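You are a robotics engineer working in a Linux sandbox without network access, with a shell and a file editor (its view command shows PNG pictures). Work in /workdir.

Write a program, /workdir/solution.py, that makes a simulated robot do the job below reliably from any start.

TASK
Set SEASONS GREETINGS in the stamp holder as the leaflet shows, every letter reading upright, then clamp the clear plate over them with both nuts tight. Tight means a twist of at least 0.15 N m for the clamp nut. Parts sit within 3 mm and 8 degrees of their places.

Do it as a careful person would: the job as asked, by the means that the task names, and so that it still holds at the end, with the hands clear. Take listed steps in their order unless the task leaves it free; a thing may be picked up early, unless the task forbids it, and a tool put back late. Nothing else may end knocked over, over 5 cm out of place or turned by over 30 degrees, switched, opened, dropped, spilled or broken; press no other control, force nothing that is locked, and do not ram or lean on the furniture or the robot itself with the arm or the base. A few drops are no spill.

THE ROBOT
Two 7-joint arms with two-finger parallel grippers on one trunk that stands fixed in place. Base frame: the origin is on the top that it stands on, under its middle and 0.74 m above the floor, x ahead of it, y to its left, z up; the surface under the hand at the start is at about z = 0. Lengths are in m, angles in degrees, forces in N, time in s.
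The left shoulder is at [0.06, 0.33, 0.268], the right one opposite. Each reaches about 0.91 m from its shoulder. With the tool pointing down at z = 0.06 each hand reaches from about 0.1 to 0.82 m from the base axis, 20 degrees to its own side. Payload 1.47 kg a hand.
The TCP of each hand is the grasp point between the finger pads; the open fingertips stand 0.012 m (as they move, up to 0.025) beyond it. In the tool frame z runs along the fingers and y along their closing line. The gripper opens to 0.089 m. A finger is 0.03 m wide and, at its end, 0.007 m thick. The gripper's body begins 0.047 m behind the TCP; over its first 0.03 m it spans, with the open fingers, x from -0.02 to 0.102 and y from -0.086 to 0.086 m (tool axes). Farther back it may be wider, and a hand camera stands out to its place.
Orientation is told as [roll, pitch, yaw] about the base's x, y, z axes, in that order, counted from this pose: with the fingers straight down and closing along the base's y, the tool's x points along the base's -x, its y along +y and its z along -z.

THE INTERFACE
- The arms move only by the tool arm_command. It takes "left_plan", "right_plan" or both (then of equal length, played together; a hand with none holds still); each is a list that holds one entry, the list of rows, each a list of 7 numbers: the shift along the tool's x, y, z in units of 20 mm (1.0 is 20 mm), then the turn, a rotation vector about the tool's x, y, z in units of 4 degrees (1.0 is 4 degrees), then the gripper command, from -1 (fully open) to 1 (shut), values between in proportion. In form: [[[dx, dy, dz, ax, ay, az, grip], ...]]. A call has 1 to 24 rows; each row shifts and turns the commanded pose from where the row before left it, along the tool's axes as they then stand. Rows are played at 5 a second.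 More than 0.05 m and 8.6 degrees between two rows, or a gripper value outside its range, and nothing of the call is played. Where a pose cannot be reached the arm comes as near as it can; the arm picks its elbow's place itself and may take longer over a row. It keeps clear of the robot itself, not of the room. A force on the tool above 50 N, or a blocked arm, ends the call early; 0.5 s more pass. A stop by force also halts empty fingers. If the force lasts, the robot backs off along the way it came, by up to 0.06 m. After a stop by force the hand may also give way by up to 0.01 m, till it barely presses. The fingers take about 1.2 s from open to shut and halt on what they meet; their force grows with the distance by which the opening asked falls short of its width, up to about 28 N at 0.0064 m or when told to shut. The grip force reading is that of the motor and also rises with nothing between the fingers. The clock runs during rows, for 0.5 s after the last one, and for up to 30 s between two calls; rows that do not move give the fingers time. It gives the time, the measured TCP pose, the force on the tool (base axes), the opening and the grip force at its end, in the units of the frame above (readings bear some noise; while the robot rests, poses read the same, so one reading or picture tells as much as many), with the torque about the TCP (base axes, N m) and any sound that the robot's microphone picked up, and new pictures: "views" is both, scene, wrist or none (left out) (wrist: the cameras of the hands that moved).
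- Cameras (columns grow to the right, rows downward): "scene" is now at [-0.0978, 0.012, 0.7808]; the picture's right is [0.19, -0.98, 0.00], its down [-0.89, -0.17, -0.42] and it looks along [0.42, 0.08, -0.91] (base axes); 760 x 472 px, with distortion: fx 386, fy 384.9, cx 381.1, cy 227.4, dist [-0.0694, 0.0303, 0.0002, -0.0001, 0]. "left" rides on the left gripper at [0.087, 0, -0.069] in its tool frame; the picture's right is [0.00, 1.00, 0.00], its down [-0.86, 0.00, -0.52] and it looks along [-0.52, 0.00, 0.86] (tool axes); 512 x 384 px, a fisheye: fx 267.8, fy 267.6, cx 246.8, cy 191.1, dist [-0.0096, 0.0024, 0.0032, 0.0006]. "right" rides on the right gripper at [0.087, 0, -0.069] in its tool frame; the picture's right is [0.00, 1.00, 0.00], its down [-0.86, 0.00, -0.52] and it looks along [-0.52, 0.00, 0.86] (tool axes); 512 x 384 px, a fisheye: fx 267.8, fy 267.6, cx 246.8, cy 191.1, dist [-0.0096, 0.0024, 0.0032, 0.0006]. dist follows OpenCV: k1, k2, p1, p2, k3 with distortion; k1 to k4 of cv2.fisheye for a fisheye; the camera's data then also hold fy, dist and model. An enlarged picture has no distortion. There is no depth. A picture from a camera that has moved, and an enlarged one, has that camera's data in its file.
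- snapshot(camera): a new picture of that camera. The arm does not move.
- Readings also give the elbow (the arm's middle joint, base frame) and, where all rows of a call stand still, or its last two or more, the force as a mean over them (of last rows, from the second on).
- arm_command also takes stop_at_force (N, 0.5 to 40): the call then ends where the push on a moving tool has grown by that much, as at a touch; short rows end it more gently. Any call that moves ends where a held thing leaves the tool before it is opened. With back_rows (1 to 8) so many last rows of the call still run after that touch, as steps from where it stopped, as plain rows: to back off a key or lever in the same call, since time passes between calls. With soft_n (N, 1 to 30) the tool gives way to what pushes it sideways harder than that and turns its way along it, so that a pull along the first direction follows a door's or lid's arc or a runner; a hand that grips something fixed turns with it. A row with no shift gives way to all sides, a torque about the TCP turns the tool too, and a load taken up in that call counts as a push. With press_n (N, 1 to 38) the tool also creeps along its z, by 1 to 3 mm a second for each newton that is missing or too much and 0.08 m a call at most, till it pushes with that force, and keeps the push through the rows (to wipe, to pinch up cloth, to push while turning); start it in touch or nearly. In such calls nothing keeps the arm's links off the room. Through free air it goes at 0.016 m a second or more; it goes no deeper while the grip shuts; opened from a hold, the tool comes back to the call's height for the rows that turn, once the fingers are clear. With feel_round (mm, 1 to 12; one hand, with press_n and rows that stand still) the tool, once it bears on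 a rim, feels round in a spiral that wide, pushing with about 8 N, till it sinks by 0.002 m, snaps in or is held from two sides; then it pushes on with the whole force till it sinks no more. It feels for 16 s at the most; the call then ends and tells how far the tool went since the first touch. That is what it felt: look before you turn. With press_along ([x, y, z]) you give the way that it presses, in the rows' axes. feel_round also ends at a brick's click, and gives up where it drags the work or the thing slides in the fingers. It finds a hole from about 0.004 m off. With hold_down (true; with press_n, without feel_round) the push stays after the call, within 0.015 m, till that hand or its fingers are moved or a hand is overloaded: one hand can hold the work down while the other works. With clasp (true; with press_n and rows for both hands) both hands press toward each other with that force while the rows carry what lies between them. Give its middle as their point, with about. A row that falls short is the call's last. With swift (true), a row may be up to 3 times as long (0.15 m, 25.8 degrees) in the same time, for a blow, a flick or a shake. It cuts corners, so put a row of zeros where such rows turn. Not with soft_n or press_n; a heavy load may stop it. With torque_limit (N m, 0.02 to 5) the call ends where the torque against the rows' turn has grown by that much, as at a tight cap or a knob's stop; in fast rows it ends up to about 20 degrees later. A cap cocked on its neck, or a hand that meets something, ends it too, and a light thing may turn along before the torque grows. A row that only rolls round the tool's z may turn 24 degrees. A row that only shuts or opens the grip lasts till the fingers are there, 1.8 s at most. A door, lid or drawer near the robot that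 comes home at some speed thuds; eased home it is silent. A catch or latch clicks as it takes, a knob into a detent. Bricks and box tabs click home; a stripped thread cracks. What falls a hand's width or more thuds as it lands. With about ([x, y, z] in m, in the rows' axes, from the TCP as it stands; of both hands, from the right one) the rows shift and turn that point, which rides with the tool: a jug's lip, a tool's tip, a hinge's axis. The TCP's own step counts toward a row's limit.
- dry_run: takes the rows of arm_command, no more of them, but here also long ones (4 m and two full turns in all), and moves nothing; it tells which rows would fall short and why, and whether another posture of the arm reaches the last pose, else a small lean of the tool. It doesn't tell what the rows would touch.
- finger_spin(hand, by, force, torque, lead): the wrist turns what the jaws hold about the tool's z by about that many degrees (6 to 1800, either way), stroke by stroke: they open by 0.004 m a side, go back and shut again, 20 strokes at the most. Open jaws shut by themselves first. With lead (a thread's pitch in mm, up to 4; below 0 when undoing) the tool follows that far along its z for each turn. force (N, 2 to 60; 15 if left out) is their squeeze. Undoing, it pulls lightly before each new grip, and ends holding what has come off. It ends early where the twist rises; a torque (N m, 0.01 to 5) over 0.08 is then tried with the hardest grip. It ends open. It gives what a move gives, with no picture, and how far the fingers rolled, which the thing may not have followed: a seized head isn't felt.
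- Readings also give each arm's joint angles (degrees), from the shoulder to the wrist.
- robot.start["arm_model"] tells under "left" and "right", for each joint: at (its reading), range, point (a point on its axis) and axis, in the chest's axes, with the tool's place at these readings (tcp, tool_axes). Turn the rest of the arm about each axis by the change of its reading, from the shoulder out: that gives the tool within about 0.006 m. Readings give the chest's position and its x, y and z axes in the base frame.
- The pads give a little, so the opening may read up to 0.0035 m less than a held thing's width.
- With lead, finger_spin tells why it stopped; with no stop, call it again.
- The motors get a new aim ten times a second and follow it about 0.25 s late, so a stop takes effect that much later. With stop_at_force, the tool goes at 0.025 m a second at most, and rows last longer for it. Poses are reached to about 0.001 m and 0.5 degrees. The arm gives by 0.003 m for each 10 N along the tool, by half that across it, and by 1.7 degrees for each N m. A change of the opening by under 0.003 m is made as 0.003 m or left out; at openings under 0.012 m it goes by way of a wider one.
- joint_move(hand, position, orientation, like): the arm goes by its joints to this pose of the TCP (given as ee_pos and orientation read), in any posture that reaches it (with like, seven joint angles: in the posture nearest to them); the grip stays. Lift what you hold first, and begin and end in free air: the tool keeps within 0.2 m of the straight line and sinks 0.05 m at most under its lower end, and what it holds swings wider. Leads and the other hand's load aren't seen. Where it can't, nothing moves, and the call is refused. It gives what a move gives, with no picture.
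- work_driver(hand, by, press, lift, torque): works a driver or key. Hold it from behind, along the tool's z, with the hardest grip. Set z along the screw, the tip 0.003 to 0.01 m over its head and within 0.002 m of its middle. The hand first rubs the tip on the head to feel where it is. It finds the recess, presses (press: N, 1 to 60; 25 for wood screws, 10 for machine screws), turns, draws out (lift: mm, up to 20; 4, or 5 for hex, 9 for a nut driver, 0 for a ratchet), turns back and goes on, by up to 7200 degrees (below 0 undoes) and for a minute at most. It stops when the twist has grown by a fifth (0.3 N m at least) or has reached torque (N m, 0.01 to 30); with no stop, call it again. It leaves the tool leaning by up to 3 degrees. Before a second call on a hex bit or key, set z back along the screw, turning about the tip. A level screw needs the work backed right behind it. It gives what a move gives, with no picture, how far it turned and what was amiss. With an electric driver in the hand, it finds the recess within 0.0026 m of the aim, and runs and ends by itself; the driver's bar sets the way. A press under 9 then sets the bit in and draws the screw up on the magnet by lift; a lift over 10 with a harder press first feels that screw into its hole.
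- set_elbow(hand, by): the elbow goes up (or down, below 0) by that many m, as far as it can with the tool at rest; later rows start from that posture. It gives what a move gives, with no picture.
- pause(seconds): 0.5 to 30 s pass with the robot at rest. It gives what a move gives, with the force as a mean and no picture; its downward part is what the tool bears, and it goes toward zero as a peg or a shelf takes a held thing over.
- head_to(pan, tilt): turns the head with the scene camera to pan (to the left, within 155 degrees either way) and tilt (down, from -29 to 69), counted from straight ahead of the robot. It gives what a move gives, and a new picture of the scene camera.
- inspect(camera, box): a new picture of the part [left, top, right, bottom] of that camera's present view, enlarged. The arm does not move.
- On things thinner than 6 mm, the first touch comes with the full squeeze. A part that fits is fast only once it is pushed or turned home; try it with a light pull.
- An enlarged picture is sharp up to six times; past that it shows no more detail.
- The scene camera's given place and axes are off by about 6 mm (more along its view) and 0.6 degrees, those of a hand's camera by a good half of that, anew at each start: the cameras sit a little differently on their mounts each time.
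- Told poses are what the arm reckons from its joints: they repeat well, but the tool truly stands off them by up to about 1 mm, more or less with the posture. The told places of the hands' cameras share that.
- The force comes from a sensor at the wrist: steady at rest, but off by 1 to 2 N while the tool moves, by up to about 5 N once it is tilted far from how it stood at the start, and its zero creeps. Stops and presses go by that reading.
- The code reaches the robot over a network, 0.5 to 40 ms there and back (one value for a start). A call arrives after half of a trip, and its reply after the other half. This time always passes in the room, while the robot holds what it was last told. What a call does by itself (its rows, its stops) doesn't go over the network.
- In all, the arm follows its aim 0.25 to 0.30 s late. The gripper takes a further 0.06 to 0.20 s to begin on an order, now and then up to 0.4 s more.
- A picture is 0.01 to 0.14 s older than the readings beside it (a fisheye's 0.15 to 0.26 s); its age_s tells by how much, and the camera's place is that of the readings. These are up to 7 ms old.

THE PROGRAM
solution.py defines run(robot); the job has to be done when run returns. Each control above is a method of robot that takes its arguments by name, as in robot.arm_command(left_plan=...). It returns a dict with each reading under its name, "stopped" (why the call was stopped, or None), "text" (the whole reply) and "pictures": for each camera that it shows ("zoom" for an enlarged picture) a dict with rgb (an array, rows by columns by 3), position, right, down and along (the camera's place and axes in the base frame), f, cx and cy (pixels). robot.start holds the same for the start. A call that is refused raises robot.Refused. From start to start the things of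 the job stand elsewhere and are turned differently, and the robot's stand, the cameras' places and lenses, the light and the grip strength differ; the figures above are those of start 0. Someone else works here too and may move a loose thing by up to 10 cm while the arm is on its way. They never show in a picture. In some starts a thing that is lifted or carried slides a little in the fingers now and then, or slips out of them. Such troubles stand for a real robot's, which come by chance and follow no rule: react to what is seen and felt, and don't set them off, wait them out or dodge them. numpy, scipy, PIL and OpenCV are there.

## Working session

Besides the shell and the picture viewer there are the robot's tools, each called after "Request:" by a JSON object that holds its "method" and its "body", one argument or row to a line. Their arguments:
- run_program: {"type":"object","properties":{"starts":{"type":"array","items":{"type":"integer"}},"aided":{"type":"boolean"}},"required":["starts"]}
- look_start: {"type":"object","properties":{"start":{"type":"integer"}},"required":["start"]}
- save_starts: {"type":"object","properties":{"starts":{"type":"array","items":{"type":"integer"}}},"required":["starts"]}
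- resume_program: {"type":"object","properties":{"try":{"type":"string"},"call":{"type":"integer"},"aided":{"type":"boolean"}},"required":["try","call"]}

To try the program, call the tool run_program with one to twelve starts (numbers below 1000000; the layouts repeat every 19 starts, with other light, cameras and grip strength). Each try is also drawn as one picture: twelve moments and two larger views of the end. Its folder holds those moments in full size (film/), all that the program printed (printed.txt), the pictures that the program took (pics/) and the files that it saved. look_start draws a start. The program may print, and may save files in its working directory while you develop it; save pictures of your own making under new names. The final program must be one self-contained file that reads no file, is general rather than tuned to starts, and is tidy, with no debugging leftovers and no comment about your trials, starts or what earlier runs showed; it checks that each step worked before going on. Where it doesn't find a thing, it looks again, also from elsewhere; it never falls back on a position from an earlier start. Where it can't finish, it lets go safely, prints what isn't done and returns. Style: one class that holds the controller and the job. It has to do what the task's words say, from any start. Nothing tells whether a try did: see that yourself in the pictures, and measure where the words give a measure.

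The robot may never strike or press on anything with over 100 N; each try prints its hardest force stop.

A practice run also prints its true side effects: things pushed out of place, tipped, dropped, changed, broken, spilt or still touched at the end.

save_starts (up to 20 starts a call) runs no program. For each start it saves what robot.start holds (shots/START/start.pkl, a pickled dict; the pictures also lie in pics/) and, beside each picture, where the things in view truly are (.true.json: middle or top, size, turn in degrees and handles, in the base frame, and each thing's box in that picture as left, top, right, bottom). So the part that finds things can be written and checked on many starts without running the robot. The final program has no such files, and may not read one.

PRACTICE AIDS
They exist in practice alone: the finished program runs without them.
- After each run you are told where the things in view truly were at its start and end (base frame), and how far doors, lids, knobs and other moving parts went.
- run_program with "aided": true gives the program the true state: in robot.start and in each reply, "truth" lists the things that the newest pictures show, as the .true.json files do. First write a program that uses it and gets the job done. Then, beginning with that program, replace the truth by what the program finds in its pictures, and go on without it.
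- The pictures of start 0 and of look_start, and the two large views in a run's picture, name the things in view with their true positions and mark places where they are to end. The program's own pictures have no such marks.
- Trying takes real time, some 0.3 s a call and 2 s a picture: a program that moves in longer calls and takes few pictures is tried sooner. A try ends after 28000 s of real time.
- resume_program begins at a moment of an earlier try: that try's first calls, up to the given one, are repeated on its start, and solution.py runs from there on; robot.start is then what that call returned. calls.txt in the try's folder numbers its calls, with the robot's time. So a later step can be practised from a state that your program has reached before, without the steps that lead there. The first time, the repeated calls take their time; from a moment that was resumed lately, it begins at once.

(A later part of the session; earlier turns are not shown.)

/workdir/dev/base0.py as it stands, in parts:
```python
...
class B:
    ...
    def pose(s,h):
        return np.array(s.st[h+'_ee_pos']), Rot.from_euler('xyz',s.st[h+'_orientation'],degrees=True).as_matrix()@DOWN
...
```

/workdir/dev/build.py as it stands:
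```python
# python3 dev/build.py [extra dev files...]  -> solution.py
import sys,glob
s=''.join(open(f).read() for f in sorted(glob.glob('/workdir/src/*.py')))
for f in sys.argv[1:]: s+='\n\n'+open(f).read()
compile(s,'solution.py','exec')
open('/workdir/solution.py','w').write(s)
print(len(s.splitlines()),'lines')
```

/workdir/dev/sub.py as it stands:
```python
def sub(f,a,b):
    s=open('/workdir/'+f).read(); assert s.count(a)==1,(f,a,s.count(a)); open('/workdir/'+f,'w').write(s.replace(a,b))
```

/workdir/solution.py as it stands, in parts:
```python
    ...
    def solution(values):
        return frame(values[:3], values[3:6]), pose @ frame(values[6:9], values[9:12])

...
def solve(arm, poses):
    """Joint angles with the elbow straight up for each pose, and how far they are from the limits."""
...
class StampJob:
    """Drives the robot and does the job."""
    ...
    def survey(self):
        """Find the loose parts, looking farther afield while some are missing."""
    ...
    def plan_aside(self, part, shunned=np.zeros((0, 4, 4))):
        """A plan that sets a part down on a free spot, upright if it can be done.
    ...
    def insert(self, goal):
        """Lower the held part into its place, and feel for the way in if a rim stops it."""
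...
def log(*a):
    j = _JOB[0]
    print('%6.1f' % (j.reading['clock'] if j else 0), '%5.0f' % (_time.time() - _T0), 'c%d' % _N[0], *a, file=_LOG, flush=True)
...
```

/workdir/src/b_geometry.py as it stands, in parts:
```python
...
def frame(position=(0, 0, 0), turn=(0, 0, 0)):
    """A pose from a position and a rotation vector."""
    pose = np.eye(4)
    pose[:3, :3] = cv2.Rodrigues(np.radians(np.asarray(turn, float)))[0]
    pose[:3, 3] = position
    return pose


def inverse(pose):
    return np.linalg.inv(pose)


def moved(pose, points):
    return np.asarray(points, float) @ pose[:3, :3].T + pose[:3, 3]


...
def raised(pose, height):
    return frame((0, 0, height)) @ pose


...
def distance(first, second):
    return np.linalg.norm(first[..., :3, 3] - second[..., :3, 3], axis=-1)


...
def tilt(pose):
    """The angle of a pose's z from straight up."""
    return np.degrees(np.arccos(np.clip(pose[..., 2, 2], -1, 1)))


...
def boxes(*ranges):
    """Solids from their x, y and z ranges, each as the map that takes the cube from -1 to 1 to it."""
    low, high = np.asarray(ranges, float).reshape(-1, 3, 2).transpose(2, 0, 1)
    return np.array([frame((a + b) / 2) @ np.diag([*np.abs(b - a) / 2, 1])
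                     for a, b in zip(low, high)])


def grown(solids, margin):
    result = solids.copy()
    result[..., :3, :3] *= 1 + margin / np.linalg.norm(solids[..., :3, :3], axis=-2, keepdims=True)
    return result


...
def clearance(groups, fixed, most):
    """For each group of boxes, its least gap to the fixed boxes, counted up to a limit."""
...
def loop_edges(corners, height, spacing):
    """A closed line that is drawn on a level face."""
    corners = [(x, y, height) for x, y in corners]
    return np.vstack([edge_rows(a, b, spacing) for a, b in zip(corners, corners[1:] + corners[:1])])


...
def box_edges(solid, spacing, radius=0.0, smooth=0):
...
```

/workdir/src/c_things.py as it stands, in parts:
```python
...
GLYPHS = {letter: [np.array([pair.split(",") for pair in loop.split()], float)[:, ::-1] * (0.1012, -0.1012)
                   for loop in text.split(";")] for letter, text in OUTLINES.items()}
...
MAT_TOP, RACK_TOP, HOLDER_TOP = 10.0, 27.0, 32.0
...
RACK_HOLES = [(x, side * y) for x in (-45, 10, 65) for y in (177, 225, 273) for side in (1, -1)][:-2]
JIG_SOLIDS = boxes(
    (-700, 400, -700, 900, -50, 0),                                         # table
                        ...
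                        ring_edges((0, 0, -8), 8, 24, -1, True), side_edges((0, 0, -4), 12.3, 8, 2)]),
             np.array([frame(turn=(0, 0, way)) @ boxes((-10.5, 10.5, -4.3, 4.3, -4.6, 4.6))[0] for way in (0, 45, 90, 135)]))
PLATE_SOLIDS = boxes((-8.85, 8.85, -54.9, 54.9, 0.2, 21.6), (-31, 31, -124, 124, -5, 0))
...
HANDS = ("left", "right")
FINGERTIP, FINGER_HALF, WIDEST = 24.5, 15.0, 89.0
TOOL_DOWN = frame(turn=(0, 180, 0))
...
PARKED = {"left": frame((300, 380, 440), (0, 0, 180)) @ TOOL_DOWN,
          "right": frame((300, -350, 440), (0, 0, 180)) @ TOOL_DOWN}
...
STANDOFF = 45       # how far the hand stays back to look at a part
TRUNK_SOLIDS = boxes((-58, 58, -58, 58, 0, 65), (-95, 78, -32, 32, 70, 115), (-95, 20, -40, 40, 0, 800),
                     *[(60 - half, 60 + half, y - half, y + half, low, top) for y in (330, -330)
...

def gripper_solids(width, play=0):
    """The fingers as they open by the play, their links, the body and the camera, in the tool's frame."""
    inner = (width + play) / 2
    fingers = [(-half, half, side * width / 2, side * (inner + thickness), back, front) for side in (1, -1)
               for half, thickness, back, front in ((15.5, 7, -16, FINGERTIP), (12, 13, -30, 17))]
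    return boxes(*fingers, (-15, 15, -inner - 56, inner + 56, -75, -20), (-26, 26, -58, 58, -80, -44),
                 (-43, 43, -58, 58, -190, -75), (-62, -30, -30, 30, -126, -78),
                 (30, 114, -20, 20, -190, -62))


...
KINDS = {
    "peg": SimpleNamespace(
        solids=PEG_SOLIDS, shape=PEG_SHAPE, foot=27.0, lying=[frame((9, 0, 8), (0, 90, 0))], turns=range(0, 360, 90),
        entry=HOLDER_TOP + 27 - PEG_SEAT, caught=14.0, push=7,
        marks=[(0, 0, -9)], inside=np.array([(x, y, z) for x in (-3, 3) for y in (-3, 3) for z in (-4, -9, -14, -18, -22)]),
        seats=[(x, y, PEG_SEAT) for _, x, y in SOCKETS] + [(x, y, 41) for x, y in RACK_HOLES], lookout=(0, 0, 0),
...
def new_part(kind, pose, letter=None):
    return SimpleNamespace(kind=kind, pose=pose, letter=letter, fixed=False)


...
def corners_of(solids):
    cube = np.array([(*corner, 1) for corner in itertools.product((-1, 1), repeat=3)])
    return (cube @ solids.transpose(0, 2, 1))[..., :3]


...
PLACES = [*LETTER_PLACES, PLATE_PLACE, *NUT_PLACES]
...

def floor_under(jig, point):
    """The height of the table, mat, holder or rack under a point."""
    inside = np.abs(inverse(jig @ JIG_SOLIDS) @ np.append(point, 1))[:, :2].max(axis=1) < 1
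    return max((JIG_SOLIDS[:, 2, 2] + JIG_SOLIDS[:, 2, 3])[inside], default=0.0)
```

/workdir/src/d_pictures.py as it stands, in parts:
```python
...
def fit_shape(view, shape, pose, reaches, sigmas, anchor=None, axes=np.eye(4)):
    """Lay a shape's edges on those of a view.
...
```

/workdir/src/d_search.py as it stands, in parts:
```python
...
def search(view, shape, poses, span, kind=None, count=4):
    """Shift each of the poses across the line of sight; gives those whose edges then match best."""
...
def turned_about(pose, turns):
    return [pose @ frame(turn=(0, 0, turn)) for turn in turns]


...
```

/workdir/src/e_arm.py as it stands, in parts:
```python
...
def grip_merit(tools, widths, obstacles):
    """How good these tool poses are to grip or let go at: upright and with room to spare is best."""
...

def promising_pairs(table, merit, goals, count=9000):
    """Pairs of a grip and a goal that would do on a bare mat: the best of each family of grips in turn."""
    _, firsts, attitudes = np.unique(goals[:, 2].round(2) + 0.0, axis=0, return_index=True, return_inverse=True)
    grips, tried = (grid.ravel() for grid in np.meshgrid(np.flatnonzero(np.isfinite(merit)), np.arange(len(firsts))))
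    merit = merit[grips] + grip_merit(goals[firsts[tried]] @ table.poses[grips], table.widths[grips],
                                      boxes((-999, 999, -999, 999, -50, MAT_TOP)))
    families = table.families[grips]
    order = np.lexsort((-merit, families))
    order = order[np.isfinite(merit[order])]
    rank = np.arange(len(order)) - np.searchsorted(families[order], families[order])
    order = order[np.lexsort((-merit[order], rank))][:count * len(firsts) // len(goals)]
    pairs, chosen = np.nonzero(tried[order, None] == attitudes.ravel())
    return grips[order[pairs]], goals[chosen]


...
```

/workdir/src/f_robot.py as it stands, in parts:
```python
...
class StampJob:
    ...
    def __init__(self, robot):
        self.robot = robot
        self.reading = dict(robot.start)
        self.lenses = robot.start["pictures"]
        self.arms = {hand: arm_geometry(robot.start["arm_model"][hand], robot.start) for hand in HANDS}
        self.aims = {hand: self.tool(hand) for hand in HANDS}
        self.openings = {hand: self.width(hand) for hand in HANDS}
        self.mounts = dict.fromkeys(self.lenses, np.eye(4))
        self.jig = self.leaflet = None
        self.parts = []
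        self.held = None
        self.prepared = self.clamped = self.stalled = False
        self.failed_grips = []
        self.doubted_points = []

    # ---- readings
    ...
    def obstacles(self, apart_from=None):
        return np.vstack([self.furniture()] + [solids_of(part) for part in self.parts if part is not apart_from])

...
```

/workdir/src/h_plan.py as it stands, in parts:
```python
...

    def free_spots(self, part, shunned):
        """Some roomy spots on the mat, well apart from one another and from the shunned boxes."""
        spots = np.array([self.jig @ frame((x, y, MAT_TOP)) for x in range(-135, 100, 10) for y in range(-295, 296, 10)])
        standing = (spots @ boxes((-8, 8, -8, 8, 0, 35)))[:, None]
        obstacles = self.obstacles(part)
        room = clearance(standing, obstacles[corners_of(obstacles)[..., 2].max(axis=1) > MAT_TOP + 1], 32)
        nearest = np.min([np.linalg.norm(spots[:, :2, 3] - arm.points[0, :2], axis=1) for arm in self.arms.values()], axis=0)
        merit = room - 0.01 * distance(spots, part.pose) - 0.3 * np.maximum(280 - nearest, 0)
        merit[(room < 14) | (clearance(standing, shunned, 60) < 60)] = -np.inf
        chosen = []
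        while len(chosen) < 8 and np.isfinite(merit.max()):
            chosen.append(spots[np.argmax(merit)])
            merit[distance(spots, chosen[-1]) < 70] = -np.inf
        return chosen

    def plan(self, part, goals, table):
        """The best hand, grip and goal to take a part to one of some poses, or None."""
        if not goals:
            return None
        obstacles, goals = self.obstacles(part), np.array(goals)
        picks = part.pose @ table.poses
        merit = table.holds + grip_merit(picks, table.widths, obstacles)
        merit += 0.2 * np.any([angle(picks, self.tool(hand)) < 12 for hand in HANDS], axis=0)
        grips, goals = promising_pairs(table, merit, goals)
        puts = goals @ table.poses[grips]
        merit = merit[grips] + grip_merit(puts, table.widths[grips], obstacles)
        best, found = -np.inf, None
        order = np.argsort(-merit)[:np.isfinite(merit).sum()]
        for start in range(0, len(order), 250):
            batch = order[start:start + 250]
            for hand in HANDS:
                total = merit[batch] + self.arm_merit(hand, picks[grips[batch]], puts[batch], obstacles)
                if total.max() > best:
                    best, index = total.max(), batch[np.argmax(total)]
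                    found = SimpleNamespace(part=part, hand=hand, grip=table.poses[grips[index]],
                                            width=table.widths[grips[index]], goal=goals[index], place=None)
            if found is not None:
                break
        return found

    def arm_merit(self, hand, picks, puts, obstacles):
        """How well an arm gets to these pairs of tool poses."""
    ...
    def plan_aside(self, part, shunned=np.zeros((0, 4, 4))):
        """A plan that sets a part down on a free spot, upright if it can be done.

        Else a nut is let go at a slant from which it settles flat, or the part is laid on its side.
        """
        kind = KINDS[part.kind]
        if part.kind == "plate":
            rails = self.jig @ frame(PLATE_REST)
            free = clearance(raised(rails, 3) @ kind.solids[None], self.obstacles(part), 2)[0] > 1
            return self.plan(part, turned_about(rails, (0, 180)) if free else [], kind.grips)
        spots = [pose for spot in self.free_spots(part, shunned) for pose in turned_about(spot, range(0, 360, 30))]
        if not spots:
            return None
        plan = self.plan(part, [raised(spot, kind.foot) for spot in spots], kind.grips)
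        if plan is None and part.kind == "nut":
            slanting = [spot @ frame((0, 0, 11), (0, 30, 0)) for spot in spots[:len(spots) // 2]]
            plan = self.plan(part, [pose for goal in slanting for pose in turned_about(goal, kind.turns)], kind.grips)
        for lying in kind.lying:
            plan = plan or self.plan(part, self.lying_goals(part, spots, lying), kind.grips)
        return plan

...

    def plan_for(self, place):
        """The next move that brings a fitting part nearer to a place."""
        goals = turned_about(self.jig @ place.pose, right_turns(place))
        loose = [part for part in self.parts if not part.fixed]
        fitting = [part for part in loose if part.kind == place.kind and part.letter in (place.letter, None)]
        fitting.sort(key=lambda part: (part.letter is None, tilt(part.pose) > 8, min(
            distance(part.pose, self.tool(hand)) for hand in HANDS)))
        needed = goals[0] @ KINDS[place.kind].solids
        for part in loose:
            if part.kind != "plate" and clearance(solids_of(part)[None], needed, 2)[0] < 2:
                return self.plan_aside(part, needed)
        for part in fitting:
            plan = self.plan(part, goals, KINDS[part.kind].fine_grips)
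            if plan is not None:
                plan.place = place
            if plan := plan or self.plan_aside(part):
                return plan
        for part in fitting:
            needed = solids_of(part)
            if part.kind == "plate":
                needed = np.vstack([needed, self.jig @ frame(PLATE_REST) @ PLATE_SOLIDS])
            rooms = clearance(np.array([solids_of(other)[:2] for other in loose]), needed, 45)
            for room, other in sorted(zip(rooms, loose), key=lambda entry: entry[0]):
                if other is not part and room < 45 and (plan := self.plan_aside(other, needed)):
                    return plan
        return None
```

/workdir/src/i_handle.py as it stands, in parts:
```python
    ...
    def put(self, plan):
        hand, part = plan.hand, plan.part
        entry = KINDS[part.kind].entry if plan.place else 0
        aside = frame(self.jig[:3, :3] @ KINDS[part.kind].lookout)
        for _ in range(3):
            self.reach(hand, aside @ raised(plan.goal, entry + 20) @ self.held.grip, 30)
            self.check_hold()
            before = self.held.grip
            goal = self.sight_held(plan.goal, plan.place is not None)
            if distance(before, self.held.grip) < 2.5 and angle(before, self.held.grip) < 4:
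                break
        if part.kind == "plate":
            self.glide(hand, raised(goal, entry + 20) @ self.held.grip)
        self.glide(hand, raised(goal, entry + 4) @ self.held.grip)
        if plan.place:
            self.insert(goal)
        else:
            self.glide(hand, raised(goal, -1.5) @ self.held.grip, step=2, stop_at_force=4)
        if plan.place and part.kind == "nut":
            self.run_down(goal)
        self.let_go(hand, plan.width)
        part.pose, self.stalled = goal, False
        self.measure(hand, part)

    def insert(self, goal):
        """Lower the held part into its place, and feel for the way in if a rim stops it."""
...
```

View /workdir/scratch/a.png

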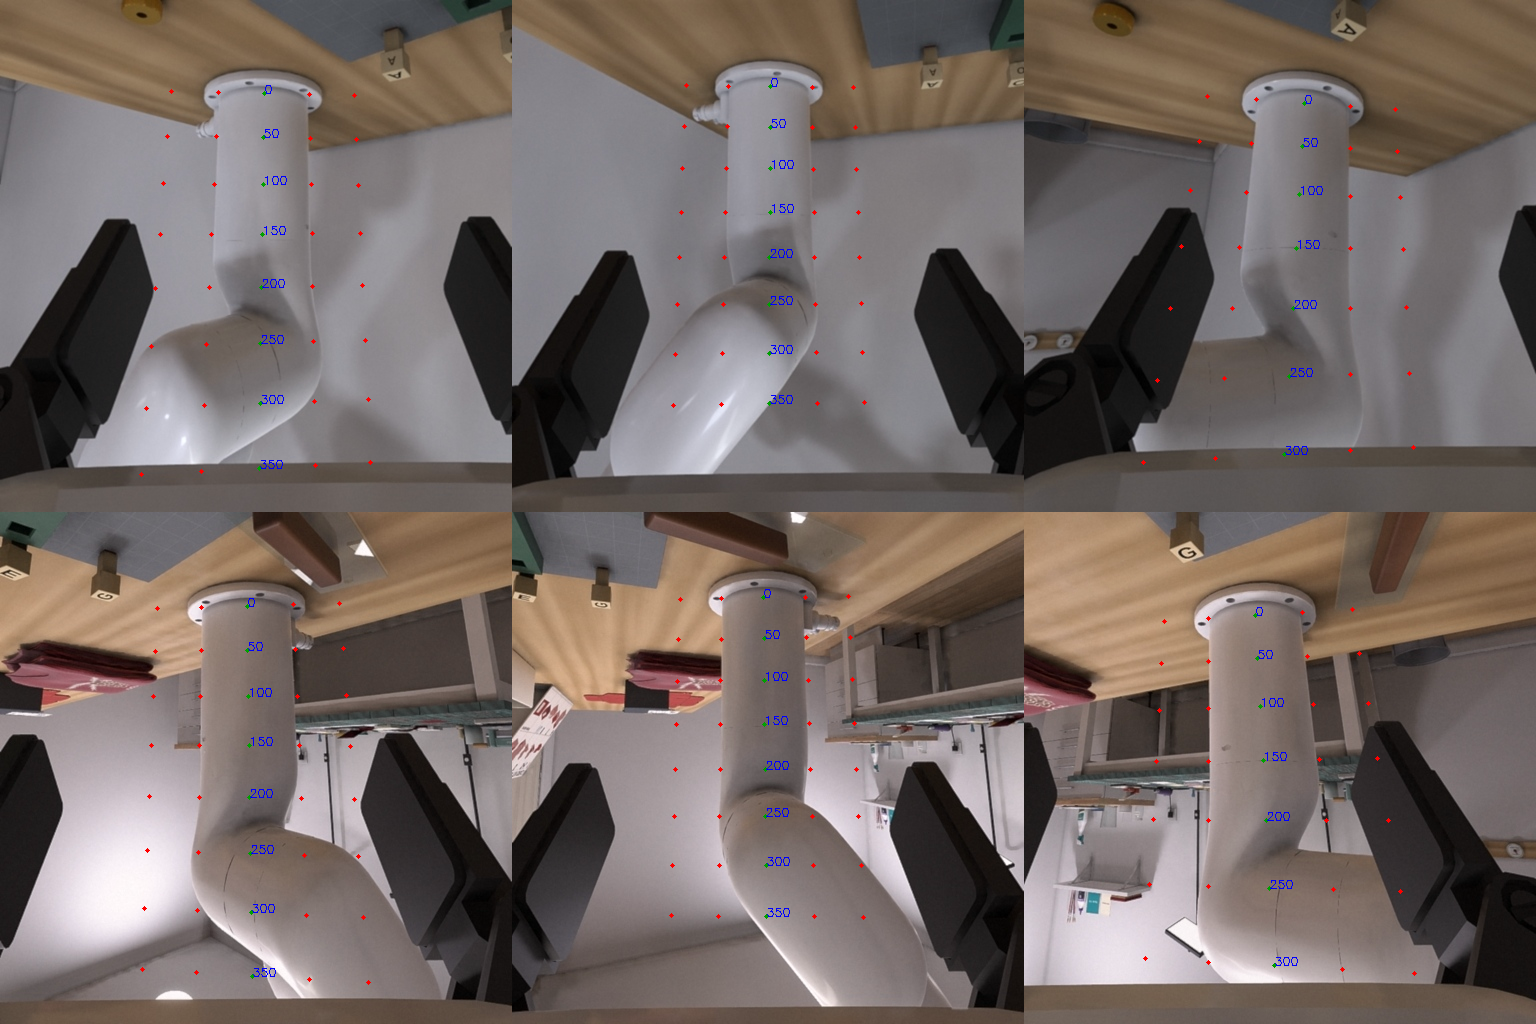

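```bash
cd /workdir && python3 - <<'E'
exec(open('dev/sub.py').read())
sub('src/b_geometry.py','''def grown(''','''def octagon(x, y, radius, low, top):
    """Four boxes that together stand for an upright cylinder."""
    slab = boxes((-radius, radius, -0.414 * radius, 0.414 * radius, low, top))[0]
    return np.array([frame((x, y, 0), (0, 0, way)) @ slab for way in (0, 45, 90, 135)])


def grown(''')
sub('src/c_things.py','''np.array([frame(turn=(0, 0, way)) @ boxes((-10.5, 10.5, -4.3, 4.3, -4.6, 4.6))[0] for way in (0, 45, 90, 135)]))''','''octagon(0, 0, 10.5, -4.6, 4.6))''')
s=open('src/c_things.py').read()
a=s.index('TRUNK_SOLIDS'); b=s.index('\n\ndef gripper_solids')
s=s[:a]+'''TRUNK_SOLIDS = np.vstack([
    boxes((-58, 58, -58, 58, 0, 65), (-95, 78, -32, 32, 70, 115), (-95, 20, -40, 40, 0, 800)),    # mast
    *[octagon(60, y, radius, 0, top) for y in (330, -330) for radius, top in ((66, 14), (52, 215))],  # columns
    *[boxes((-60, 120, side * 185, side * 395, 215, 380)) for side in (1, -1)]])                   # shoulders
'''+s[b:]
open('src/c_things.py','w').write(s)
E
cat > dev/off.py <<'E'
# offline planning: load(run, survey number) -> job ; chain(job, part) prints the moves that stand a part up
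exec(open('/workdir/solution.py').read().split('# ---- development only')[0])
import pickle,time,glob,re,os,sys
np.set_printoptions(precision=1,suppress=True,linewidth=200)
def view(run,i):
    v=pickle.load(open('/workdir/runs/%s/v%04d.pkl'%(run,i),'rb')); v.image=cv2.imdecode(v.image,1).astype(np.float32); return v
def load(run,k,filled=0):
    class R: start=pickle.load(open('/workdir/shots/0/start.pkl','rb'))
    job=StampJob(R); job.mounts,job.jig,job.leaflet,job.lenses=pickle.load(open('/workdir/runs/%s/prepared.pkl'%run,'rb'))
    for h in HANDS: job.reading[h+'_joint angles']=solve(job.arms[h],PARKED[h][None])[0][0]
    cache='/tmp/parts_%s_%d_%d.pkl'%(run,k,filled)
    if os.path.exists(cache): job.parts=pickle.load(open(cache,'rb')); return job
    for p in PLACES[:filled]: job.parts.append(new_part(p.kind,job.jig@p.pose,p.letter)); job.parts[-1].fixed=True
    c=int([l for l in open('/workdir/runs/%s/log.txt'%run) if ' survey ' in l][k].split()[2][1:]); vs=[]
    while os.path.exists('/workdir/runs/%s/v%04d.pkl'%(run,c)) and len(vs)<21: vs.insert(0,view(run,c)); c-=1
    vs=vs[-(21 if len(vs)>=21 else 15 if len(vs)>=15 else 9):]
    job.park_both=lambda:None; job.batches_of_views=lambda:[b for b in (vs[:9],vs[9:15],vs[15:]) if b]; job.survey()
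    pickle.dump(job.parts,open(cache,'wb')); return job
def nearest(job,x,y): return min(job.parts,key=lambda p:np.hypot(p.pose[0,3]-x,p.pose[1,3]-y))
def chain(job,part):
    out=[]; pose=part.pose
    for k in range(4):
        t=time.time(); p=job.plan_aside(part)
        if p is None: out.append('NONE %.0fs'%(time.time()-t)); break
        out.append('%s w%.0f %.0f/%.0f %s t%.0f %.0fs'%(p.hand[0],p.width,180-tilt(part.pose@p.grip),180-tilt(p.goal@p.grip),p.goal[:2,3].round(),tilt(p.goal),time.time()-t)); part.pose=p.goal
        if tilt(p.goal)<31: break
    print(part.kind,part.letter,pose[:3,3],'t%.0f:'%tilt(pose),' -> '.join(out),flush=True); part.pose=pose
E
python3 dev/build.py; cat > /tmp/o1.py <<'E'
exec(open('/workdir/dev/off.py').read())
job=load('031_start26',-1,18); chain(job,nearest(job,169,-254))
job=load('031_start33',-1,10)
for xy in ((152,250),(90,-53),(56,96)): chain(job,nearest(job,*xy))
job=load('031_start33',0,0); p=nearest(job,453,269); chain(job,p)
job=load('031_start21',-1,15); chain(job,nearest(job,520,98))
E
python3 /tmp/o1.py
```

```text
1684 lines
nut None [ 169.3 -253.6   10.6] t24: l w24 15/38 [205. -25.] t0 4s
peg E [151.8 250.4  37. ] t0: r w16 22/23 [196. 255.] t0 2s
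nut None [ 90.5 -53.1   8. ] t0: l w24 22/22 [ 185. -205.] t0 4s
nut None [56.1 96.4  8. ] t0: r w24 30/30 [165. 125.] t0 8s
peg None [453.1 268.5   8.3] t89: r w16 1/0 [193. 199.] t90 2s -> r w16 0/0 [193. 199.] t90 2s -> r w16 0/0 [193. 199.] t90 2s -> r w16 0/0 [193. 199.] t90 2s
peg None [519.9  97.5   8.4] t91: NONE 1s
```

```bash
cd /workdir && cat > /tmp/o2.py <<'E'
exec(open('/workdir/dev/off.py').read())
job=load('031_start33',0,0); part=nearest(job,453,269); p=job.plan_aside(part); part.pose=p.goal; print(part.pose[:3])
T=KINDS['peg'].grips; picks=part.pose@T.poses; ob=job.obstacles(part)
m=T.holds+grip_merit(picks,T.widths,ob)
up=frame((0,0,37))@T.poses; mu=grip_merit(up,T.widths,boxes((-999,999,-999,999,-50,10)))
ok=np.isfinite(m+mu); print('usable',ok.sum(),np.unique(np.c_[(180-tilt(picks[ok])).round(),T.widths[ok]],axis=0).tolist())
for hand in HANDS:
    a=job.arm_merit(hand,picks[ok],picks[ok],ob); f=np.isfinite(a); print(hand,f.sum(),np.unique(np.c_[(180-tilt(picks[ok][f])).round(),T.widths[ok][f]],axis=0).tolist())
    if f.any(): print([moved(t,(0,0,FINGERTIP))-part.pose[:3,3] for t in picks[ok][f][:4]])
spots=job.free_spots(part,np.zeros((0,4,4))); print([s[:2,3] for s in spots])
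goals=np.array([raised(q,27) for s in spots for q in turned_about(s,range(0,360,30))])
g,G=promising_pairs(T,m,goals); print(len(g),len(set(g)))
puts=G@T.poses[g]; pm=grip_merit(puts,T.widths[g],ob); k=np.isfinite(pm); print(k.sum())
for hand in HANDS: print(hand,np.isfinite(job.arm_merit(hand,picks[g[k]],puts[k],ob)).sum(), np.isfinite(job.arm_merit(hand,puts[k],puts[k],ob)).sum())
E
python3 /tmp/o2.py
```

```text
[[ -0.5  -0.    0.9 193.2]
 [  0.9   0.    0.5 199.4]
 [ -0.    1.   -0.   18. ]]
usable 3 [[23.0, 16.0]]
left 0 []
right 0 []
[array([375.1,  14.6]), array([375. , -75.4]), array([165.3, 125. ]), array([185.4, 195. ]), array([ 184.8, -205. ]), array([ 184.6, -325. ])]
216 3
5
left 0 0
right 0 0
```

```bash
cd /workdir && python3 - <<'E'
exec(open('dev/sub.py').read())
s=open('src/h_plan.py').read()
a=s.index('        for lying in kind.lying:'); b=s.index('    def plan_for')
s=s[:a]+'''        for skew, lying in itertools.product((0, 12, -12, 20, -20), kind.lying):
            plan = plan or self.plan(part, self.lying_goals(part, spots, lying), skewed(part, skew))
        return plan

    def lying_goals(self, part, spots, lying):
        """New ways to lay a part on its side, where a slanting hand has most room to take it and stand it up."""
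        kind, obstacles = KINDS[part.kind], self.obstacles(part)
        spots = [spot for spot in spots if all(distance(spot, used) > 30 for used in self.lying_spots)] or spots
        slanting = [frame(tip, (0, lean, 0)) @ frame((0, 0, FINGERTIP), (0, 0, turn)) @ TOOL_DOWN
                    for turn in (0, 180) for tip, lean in (((9, 0, 16), 40), ((-2, 0, 14), 53))]
        tools = np.array([spot @ tool for spot in spots for tool in slanting])
        merit = grip_merit(tools, np.full(len(tools), kind.fine_grips.widths[0]), obstacles)
        merit += np.max([self.arm_merit(hand, tools, tools, obstacles) for hand in HANDS], axis=0)
        merit = np.maximum(merit, -3).reshape(-1, 2, 2).sum(axis=2).max(axis=1)
        best = np.argsort(-merit)[:min(np.sum(merit > merit.max() - 1), 40)]
        return [pose for index in best for pose in turned_about(spots[index] @ lying, kind.turns)]

'''+s[b:]
open('src/h_plan.py','w').write(s)
sub('src/e_arm.py','''def promising_pairs(''','''def skewed(part, turn):
    """A part's grips, turned about the plumb line through its middle: the pads then meet its edges."""
    kind = KINDS[part.kind]
    middle = frame(np.mean(kind.marks, axis=0))
    poses = middle @ frame(turn=turn * part.pose[2, :3]) @ inverse(middle) @ kind.grips.poses
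    return SimpleNamespace(**{**vars(kind.grips), "poses": poses, "widths": kind.grips.widths + abs(turn) / 8})


def promising_pairs(''')
sub('src/f_robot.py','''        self.doubted_points = []''','''        self.doubted_points = []
        self.lying_spots = []''')
sub('src/i_handle.py','''        part.pose, self.stalled = goal, False
''','''        part.pose, self.stalled = goal, False
        if tilt(goal) > 60:
            self.lying_spots.append(goal)
''')
E
python3 dev/build.py; cat > /tmp/o1.py <<'E'
exec(open('/workdir/dev/off.py').read())
job=load('031_start33',0,0)
for xy in ((453,269),(456,206)): chain(job,nearest(job,*xy))
job=load('031_start21',-1,15); chain(job,nearest(job,520,98))
job=load('031_start21',0,0); chain(job,nearest(job,520,98)); chain(job,nearest(job,217,-201))
job=load('031_start36',0,0)
for p in job.parts:
    if tilt(p.pose)>5 and p.kind!='plate': chain(job,p)
job=load('031_start27',0,0)
for p in job.parts:
    if tilt(p.pose)>5 and p.kind!='plate': chain(job,p)
E
python3 /tmp/o1.py
```

```text
1696 lines
peg None [453.1 268.5   8.3] t89: l w35 1/0 [377.  19.] t90 3s -> r w35 0/0 [367.  19.] t90 2s -> r w35 0/0 [367.  19.] t90 2s -> r w35 0/0 [367.  19.] t90 2s
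peg None [455.6 206.4   8.7] t94: l w35 7/8 [ 194. -205.] t90 2s -> l w35 0/0 [ 194. -205.] t90 3s -> l w35 0/0 [ 194. -205.] t90 3s -> l w35 0/0 [ 194. -205.] t90 3s
peg None [519.9  97.5   8.4] t91: r w36 24/22 [486.  84.] t90 5s -> l w16 52/38 [486.  75.] t0 1s
peg None [519.9  97.5   8.4] t91: r w36 23/22 [313. -70.] t90 5s -> l w16 52/38 [306. -75.] t0 1s
nut None [ 217.  -200.9   12.8] t90: l w24 4/0 [ 476. -120.] t90 18s -> r w24 52/8 [ 476. -125.] t30 4s
nut None [224.8 303.5  10.3] t25: r w24 7/30 [280.  96.] t0 2s
peg None [597.1 239.6   8.4] t90: l w35 21/23 [290. -55.] t90 1s -> r w16 38/53 [290. 186.] t0 1s
peg None [540.3 134.9  18.2] t59: l w16 9/22 [277.  25.] t90 2s -> r w16 52/38 [278.  95.] t0 1s
peg None [377.3 441.3   8.3] t90: l w16 37/52 [478.  34.] t0 1s
```

```bash
cd /workdir && python3 - <<'E'
exec(open('dev/sub.py').read())
s=open('src/h_plan.py').read()
a=s.index('    def free_spots'); b=s.index('    def plan(')
s=s[:a]+'''    def free_spots(self, part, shunned):
        """Some roomy spots on the mat and the racks, well apart from one another and from the shunned boxes."""
        obstacles = self.obstacles(part)
        tops = corners_of(obstacles)[..., 2].max(axis=1)
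        chosen = []
        for points, count in ((MAT_SPOTS, 8), (RACK_SPOTS, 4)):
            spots = np.array([self.jig @ frame(point) for point in points])
            standing = (spots @ boxes((-8, 8, -8, 8, 0, 35)))[:, None]
            room = clearance(standing, obstacles[tops > spots[0, 2, 3] + 1], 32)
            nearest = np.min([np.linalg.norm(spots[:, :2, 3] - arm.points[0, :2], axis=1)
                              for arm in self.arms.values()], axis=0)
            merit = room - 0.01 * distance(spots, part.pose) - 0.3 * np.maximum(280 - nearest, 0)
            merit[(room < 14) | (clearance(standing, shunned, 60) < 60)] = -np.inf
            for _ in range(count):
                if np.isfinite(merit.max()):
                    chosen.append(spots[np.argmax(merit)])
                    merit[distance(spots, chosen[-1]) < 65] = -np.inf
        return chosen

'''+s[b:]
open('src/h_plan.py','w').write(s)
sub('src/c_things.py','''JIG_SOLIDS = boxes(''','''RACK_SPOTS = [(x, side * y, RACK_TOP) for x in (-17.5, 37.5) for y in (201, 249) for side in (1, -1)]
MAT_SPOTS = [(x, y, MAT_TOP) for x in range(-135, 100, 10) for y in range(-295, 296, 10)]
JIG_SOLIDS = boxes(''')
sub('src/h_plan.py','''        plan = self.plan(part, [raised(spot, kind.foot) for spot in spots], kind.grips)
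        if plan is None and part.kind == "nut":
            slanting = [spot @ frame((0, 0, 11), (0, 30, 0)) for spot in spots[:len(spots) // 2]]
''','''        plan = self.plan(part, [raised(spot, kind.foot) for spot in spots], kind.grips)
        if plan is None and part.kind == "nut":
            slanting = [spot @ frame((0, 0, 11), (0, 30, 0)) for spot in spots[:48]]
''')
sub('src/e_arm.py','''    _, firsts, attitudes = np.unique(goals[:, 2].round(2) + 0.0, axis=0, return_index=True, return_inverse=True)
''','''    on_mat = np.array([raised(goal, MAT_TOP - floor) for goal, floor in zip(goals, floors)])
    _, firsts, attitudes = np.unique(on_mat[:, 2].round(2) + 0.0, axis=0, return_index=True, return_inverse=True)
''')
sub('src/e_arm.py','goals[firsts[tried]] @','on_mat[firsts[tried]] @')
sub('src/e_arm.py','merit, goals, count','merit, goals, floors, count')
sub('src/h_plan.py','promising_pairs(table, merit, goals)','promising_pairs(table, merit, goals, floor_under(self.jig, goals[:, :3, 3]))')
s=open('src/c_things.py').read()
a=s.index('def floor_under')
s=s[:a]+'''def floor_under(jig, points):
    """The height of the table, mat, holder or rack under each point."""
    local = moved(inverse(jig), points)[..., None, :2]
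    inside = np.all(np.abs(local - JIG_SOLIDS[:, :2, 3]) < JIG_SOLIDS[:, (0, 1), (0, 1)], axis=-1)
    return np.max(inside * (JIG_SOLIDS[:, 2, 2] + JIG_SOLIDS[:, 2, 3]), axis=-1)


'''
open('src/c_things.py','w').write(s)
E
grep -n "floor_under" src/*.py | cut -c1-150
```

```text
src/c_things.py:197:def floor_under(jig, points):
src/d_search.py:253:        if abs(floor_under(jig, point) - level) < 0.5 and abs(level - lowest) < most:
src/h_plan.py:31:        grips, goals = promising_pairs(table, merit, goals, floor_under(self.jig, goals[:, :3, 3]))
```

```bash
cd /workdir && python3 dev/build.py; sed -i 's/part.pose=p.goal$/part.pose=p.goal; job.lying_spots.append(p.goal)/' dev/off.py; python3 /tmp/o1.py
```

```text
1704 lines
peg None [453.1 268.5   8.3] t89: l w11 1/0 [ 277. -281.] t90 4s -> r w16 38/52 [273. 209.] t0 1s
peg None [455.6 206.4   8.7] t94: l w35 7/8 [332. 201.] t90 3s -> l w16 30/60 [ 272. -289.] t0 1s
peg None [519.9  97.5   8.4] t91: r w36 24/22 [486.  84.] t90 7s -> l w16 52/38 [486.  75.] t0 1s
peg None [519.9  97.5   8.4] t91: r w36 23/22 [428. 170.] t90 7s -> l w16 45/45 [476. -95.] t0 2s
nut None [ 217.  -200.9   12.8] t90: l w24 4/0 [428. 204.] t90 19s -> l w24 53/7 [476. -95.] t30 5s
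nut None [224.8 303.5  10.3] t25: r w24 7/30 [ 377. -140.] t0 5s
peg None [597.1 239.6   8.4] t90: l w35 21/23 [ 428. -132.] t90 3s -> r w16 37/53 [ 432. -140.] t0 1s
peg None [540.3 134.9  18.2] t59: l w16 9/22 [287.  25.] t90 3s -> r w16 52/38 [431. 308.] t0 1s
peg None [377.3 441.3   8.3] t90: l w16 37/52 [ 429. -190.] t0 1s
```

```bash
cd /workdir && cat > /tmp/b1.py <<'E'
exec(open('/workdir/dev/off.py').read())
def shp(letter,h,s,r=0.6,top=8.1):
    S=boxes((-h,h,-h,h,-7.8,top),(-s,s,-s,s,-25,-7),(-4.7,4.7,-4.7,4.7,-27,-24))
    e=[box_edges(S[0],2,r),box_edges(S[1],2,0.3),box_edges(S[2],2,0.1)]+([loop_edges(l,8.1,1.5) for l in GLYPHS[letter]] if letter else [])
    return np.vstack(e),grown(S,-0.35)
res={}
for run in ('031_start21','031_start26','031_start29','031_start32','031_start33','030_start18','030_start15'):
    rows=[]
    for l in open('/workdir/runs/%s/log.txt'%run):
        m=re.search(r'c(\d+) measure peg (\w) \[(.*?)\] \[(.*?)\] tilt 0',l)
        if not m: continue
        p=frame(np.array(m[3].split(),float),np.array(m[4].split(),float))
        if abs(p[2,3]-37)>1.5: continue
        v=view(run,int(m[1]))
        rows.append([fit_shape(v,shp(*a),p,(1.8,1.2,.8,.6),(4,4,3,6,6,6))[0][2,3]-37 for a in ((m[2],8.1,5.5),(None,8.1,5.5),(None,8.0,5.5),(None,7.95,5.45),(m[2],8.0,5.5))])
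    print(run,len(rows),np.mean(rows,axis=0),np.std(rows,axis=0))
E
python3 /tmp/b1.py
```

```text
031_start21 17 [-0.4 -0.8  0.3  1.   0.5] [0.4 0.4 0.5 0.6 0.5]
031_start26 16 [-0.8 -1.   0.2  0.8  0.2] [0.6 0.6 0.6 0.7 0.6]
031_start29 16 [-0.6 -0.8  0.5  1.2  0.5] [0.4 0.4 0.5 0.5 0.5]
031_start32 15 [-0.2 -0.5  0.6  1.3  0.8] [0.5 0.5 0.5 0.5 0.5]
031_start33 15 [-0.4 -0.8  0.2  0.7  0.3] [0.4 0.4 0.6 0.8 0.6]
030_start18 15 [-0.5 -0.6  0.5  1.1  0.5] [0.4 0.5 0.6 0.7 0.6]
030_start15 18 [-0.9 -1.2  0.   0.7  0.2] [0.6 0.6 0.7 0.7 0.6]
```

```bash
cd /workdir; ls; wc -l src/*.py; ls tries 2>/dev/null | tail -5
```

```text
dev
pics
runs
scratch
shots
solution.py
src
start0
   21 src/a_head.py
  209 src/b_geometry.py
  203 src/c_things.py
  166 src/d_pictures.py
  257 src/d_search.py
  127 src/e_arm.py
  170 src/f_robot.py
  135 src/g_survey.py
  122 src/h_plan.py
  159 src/i_handle.py
  135 src/j_job.py
 1704 total
```

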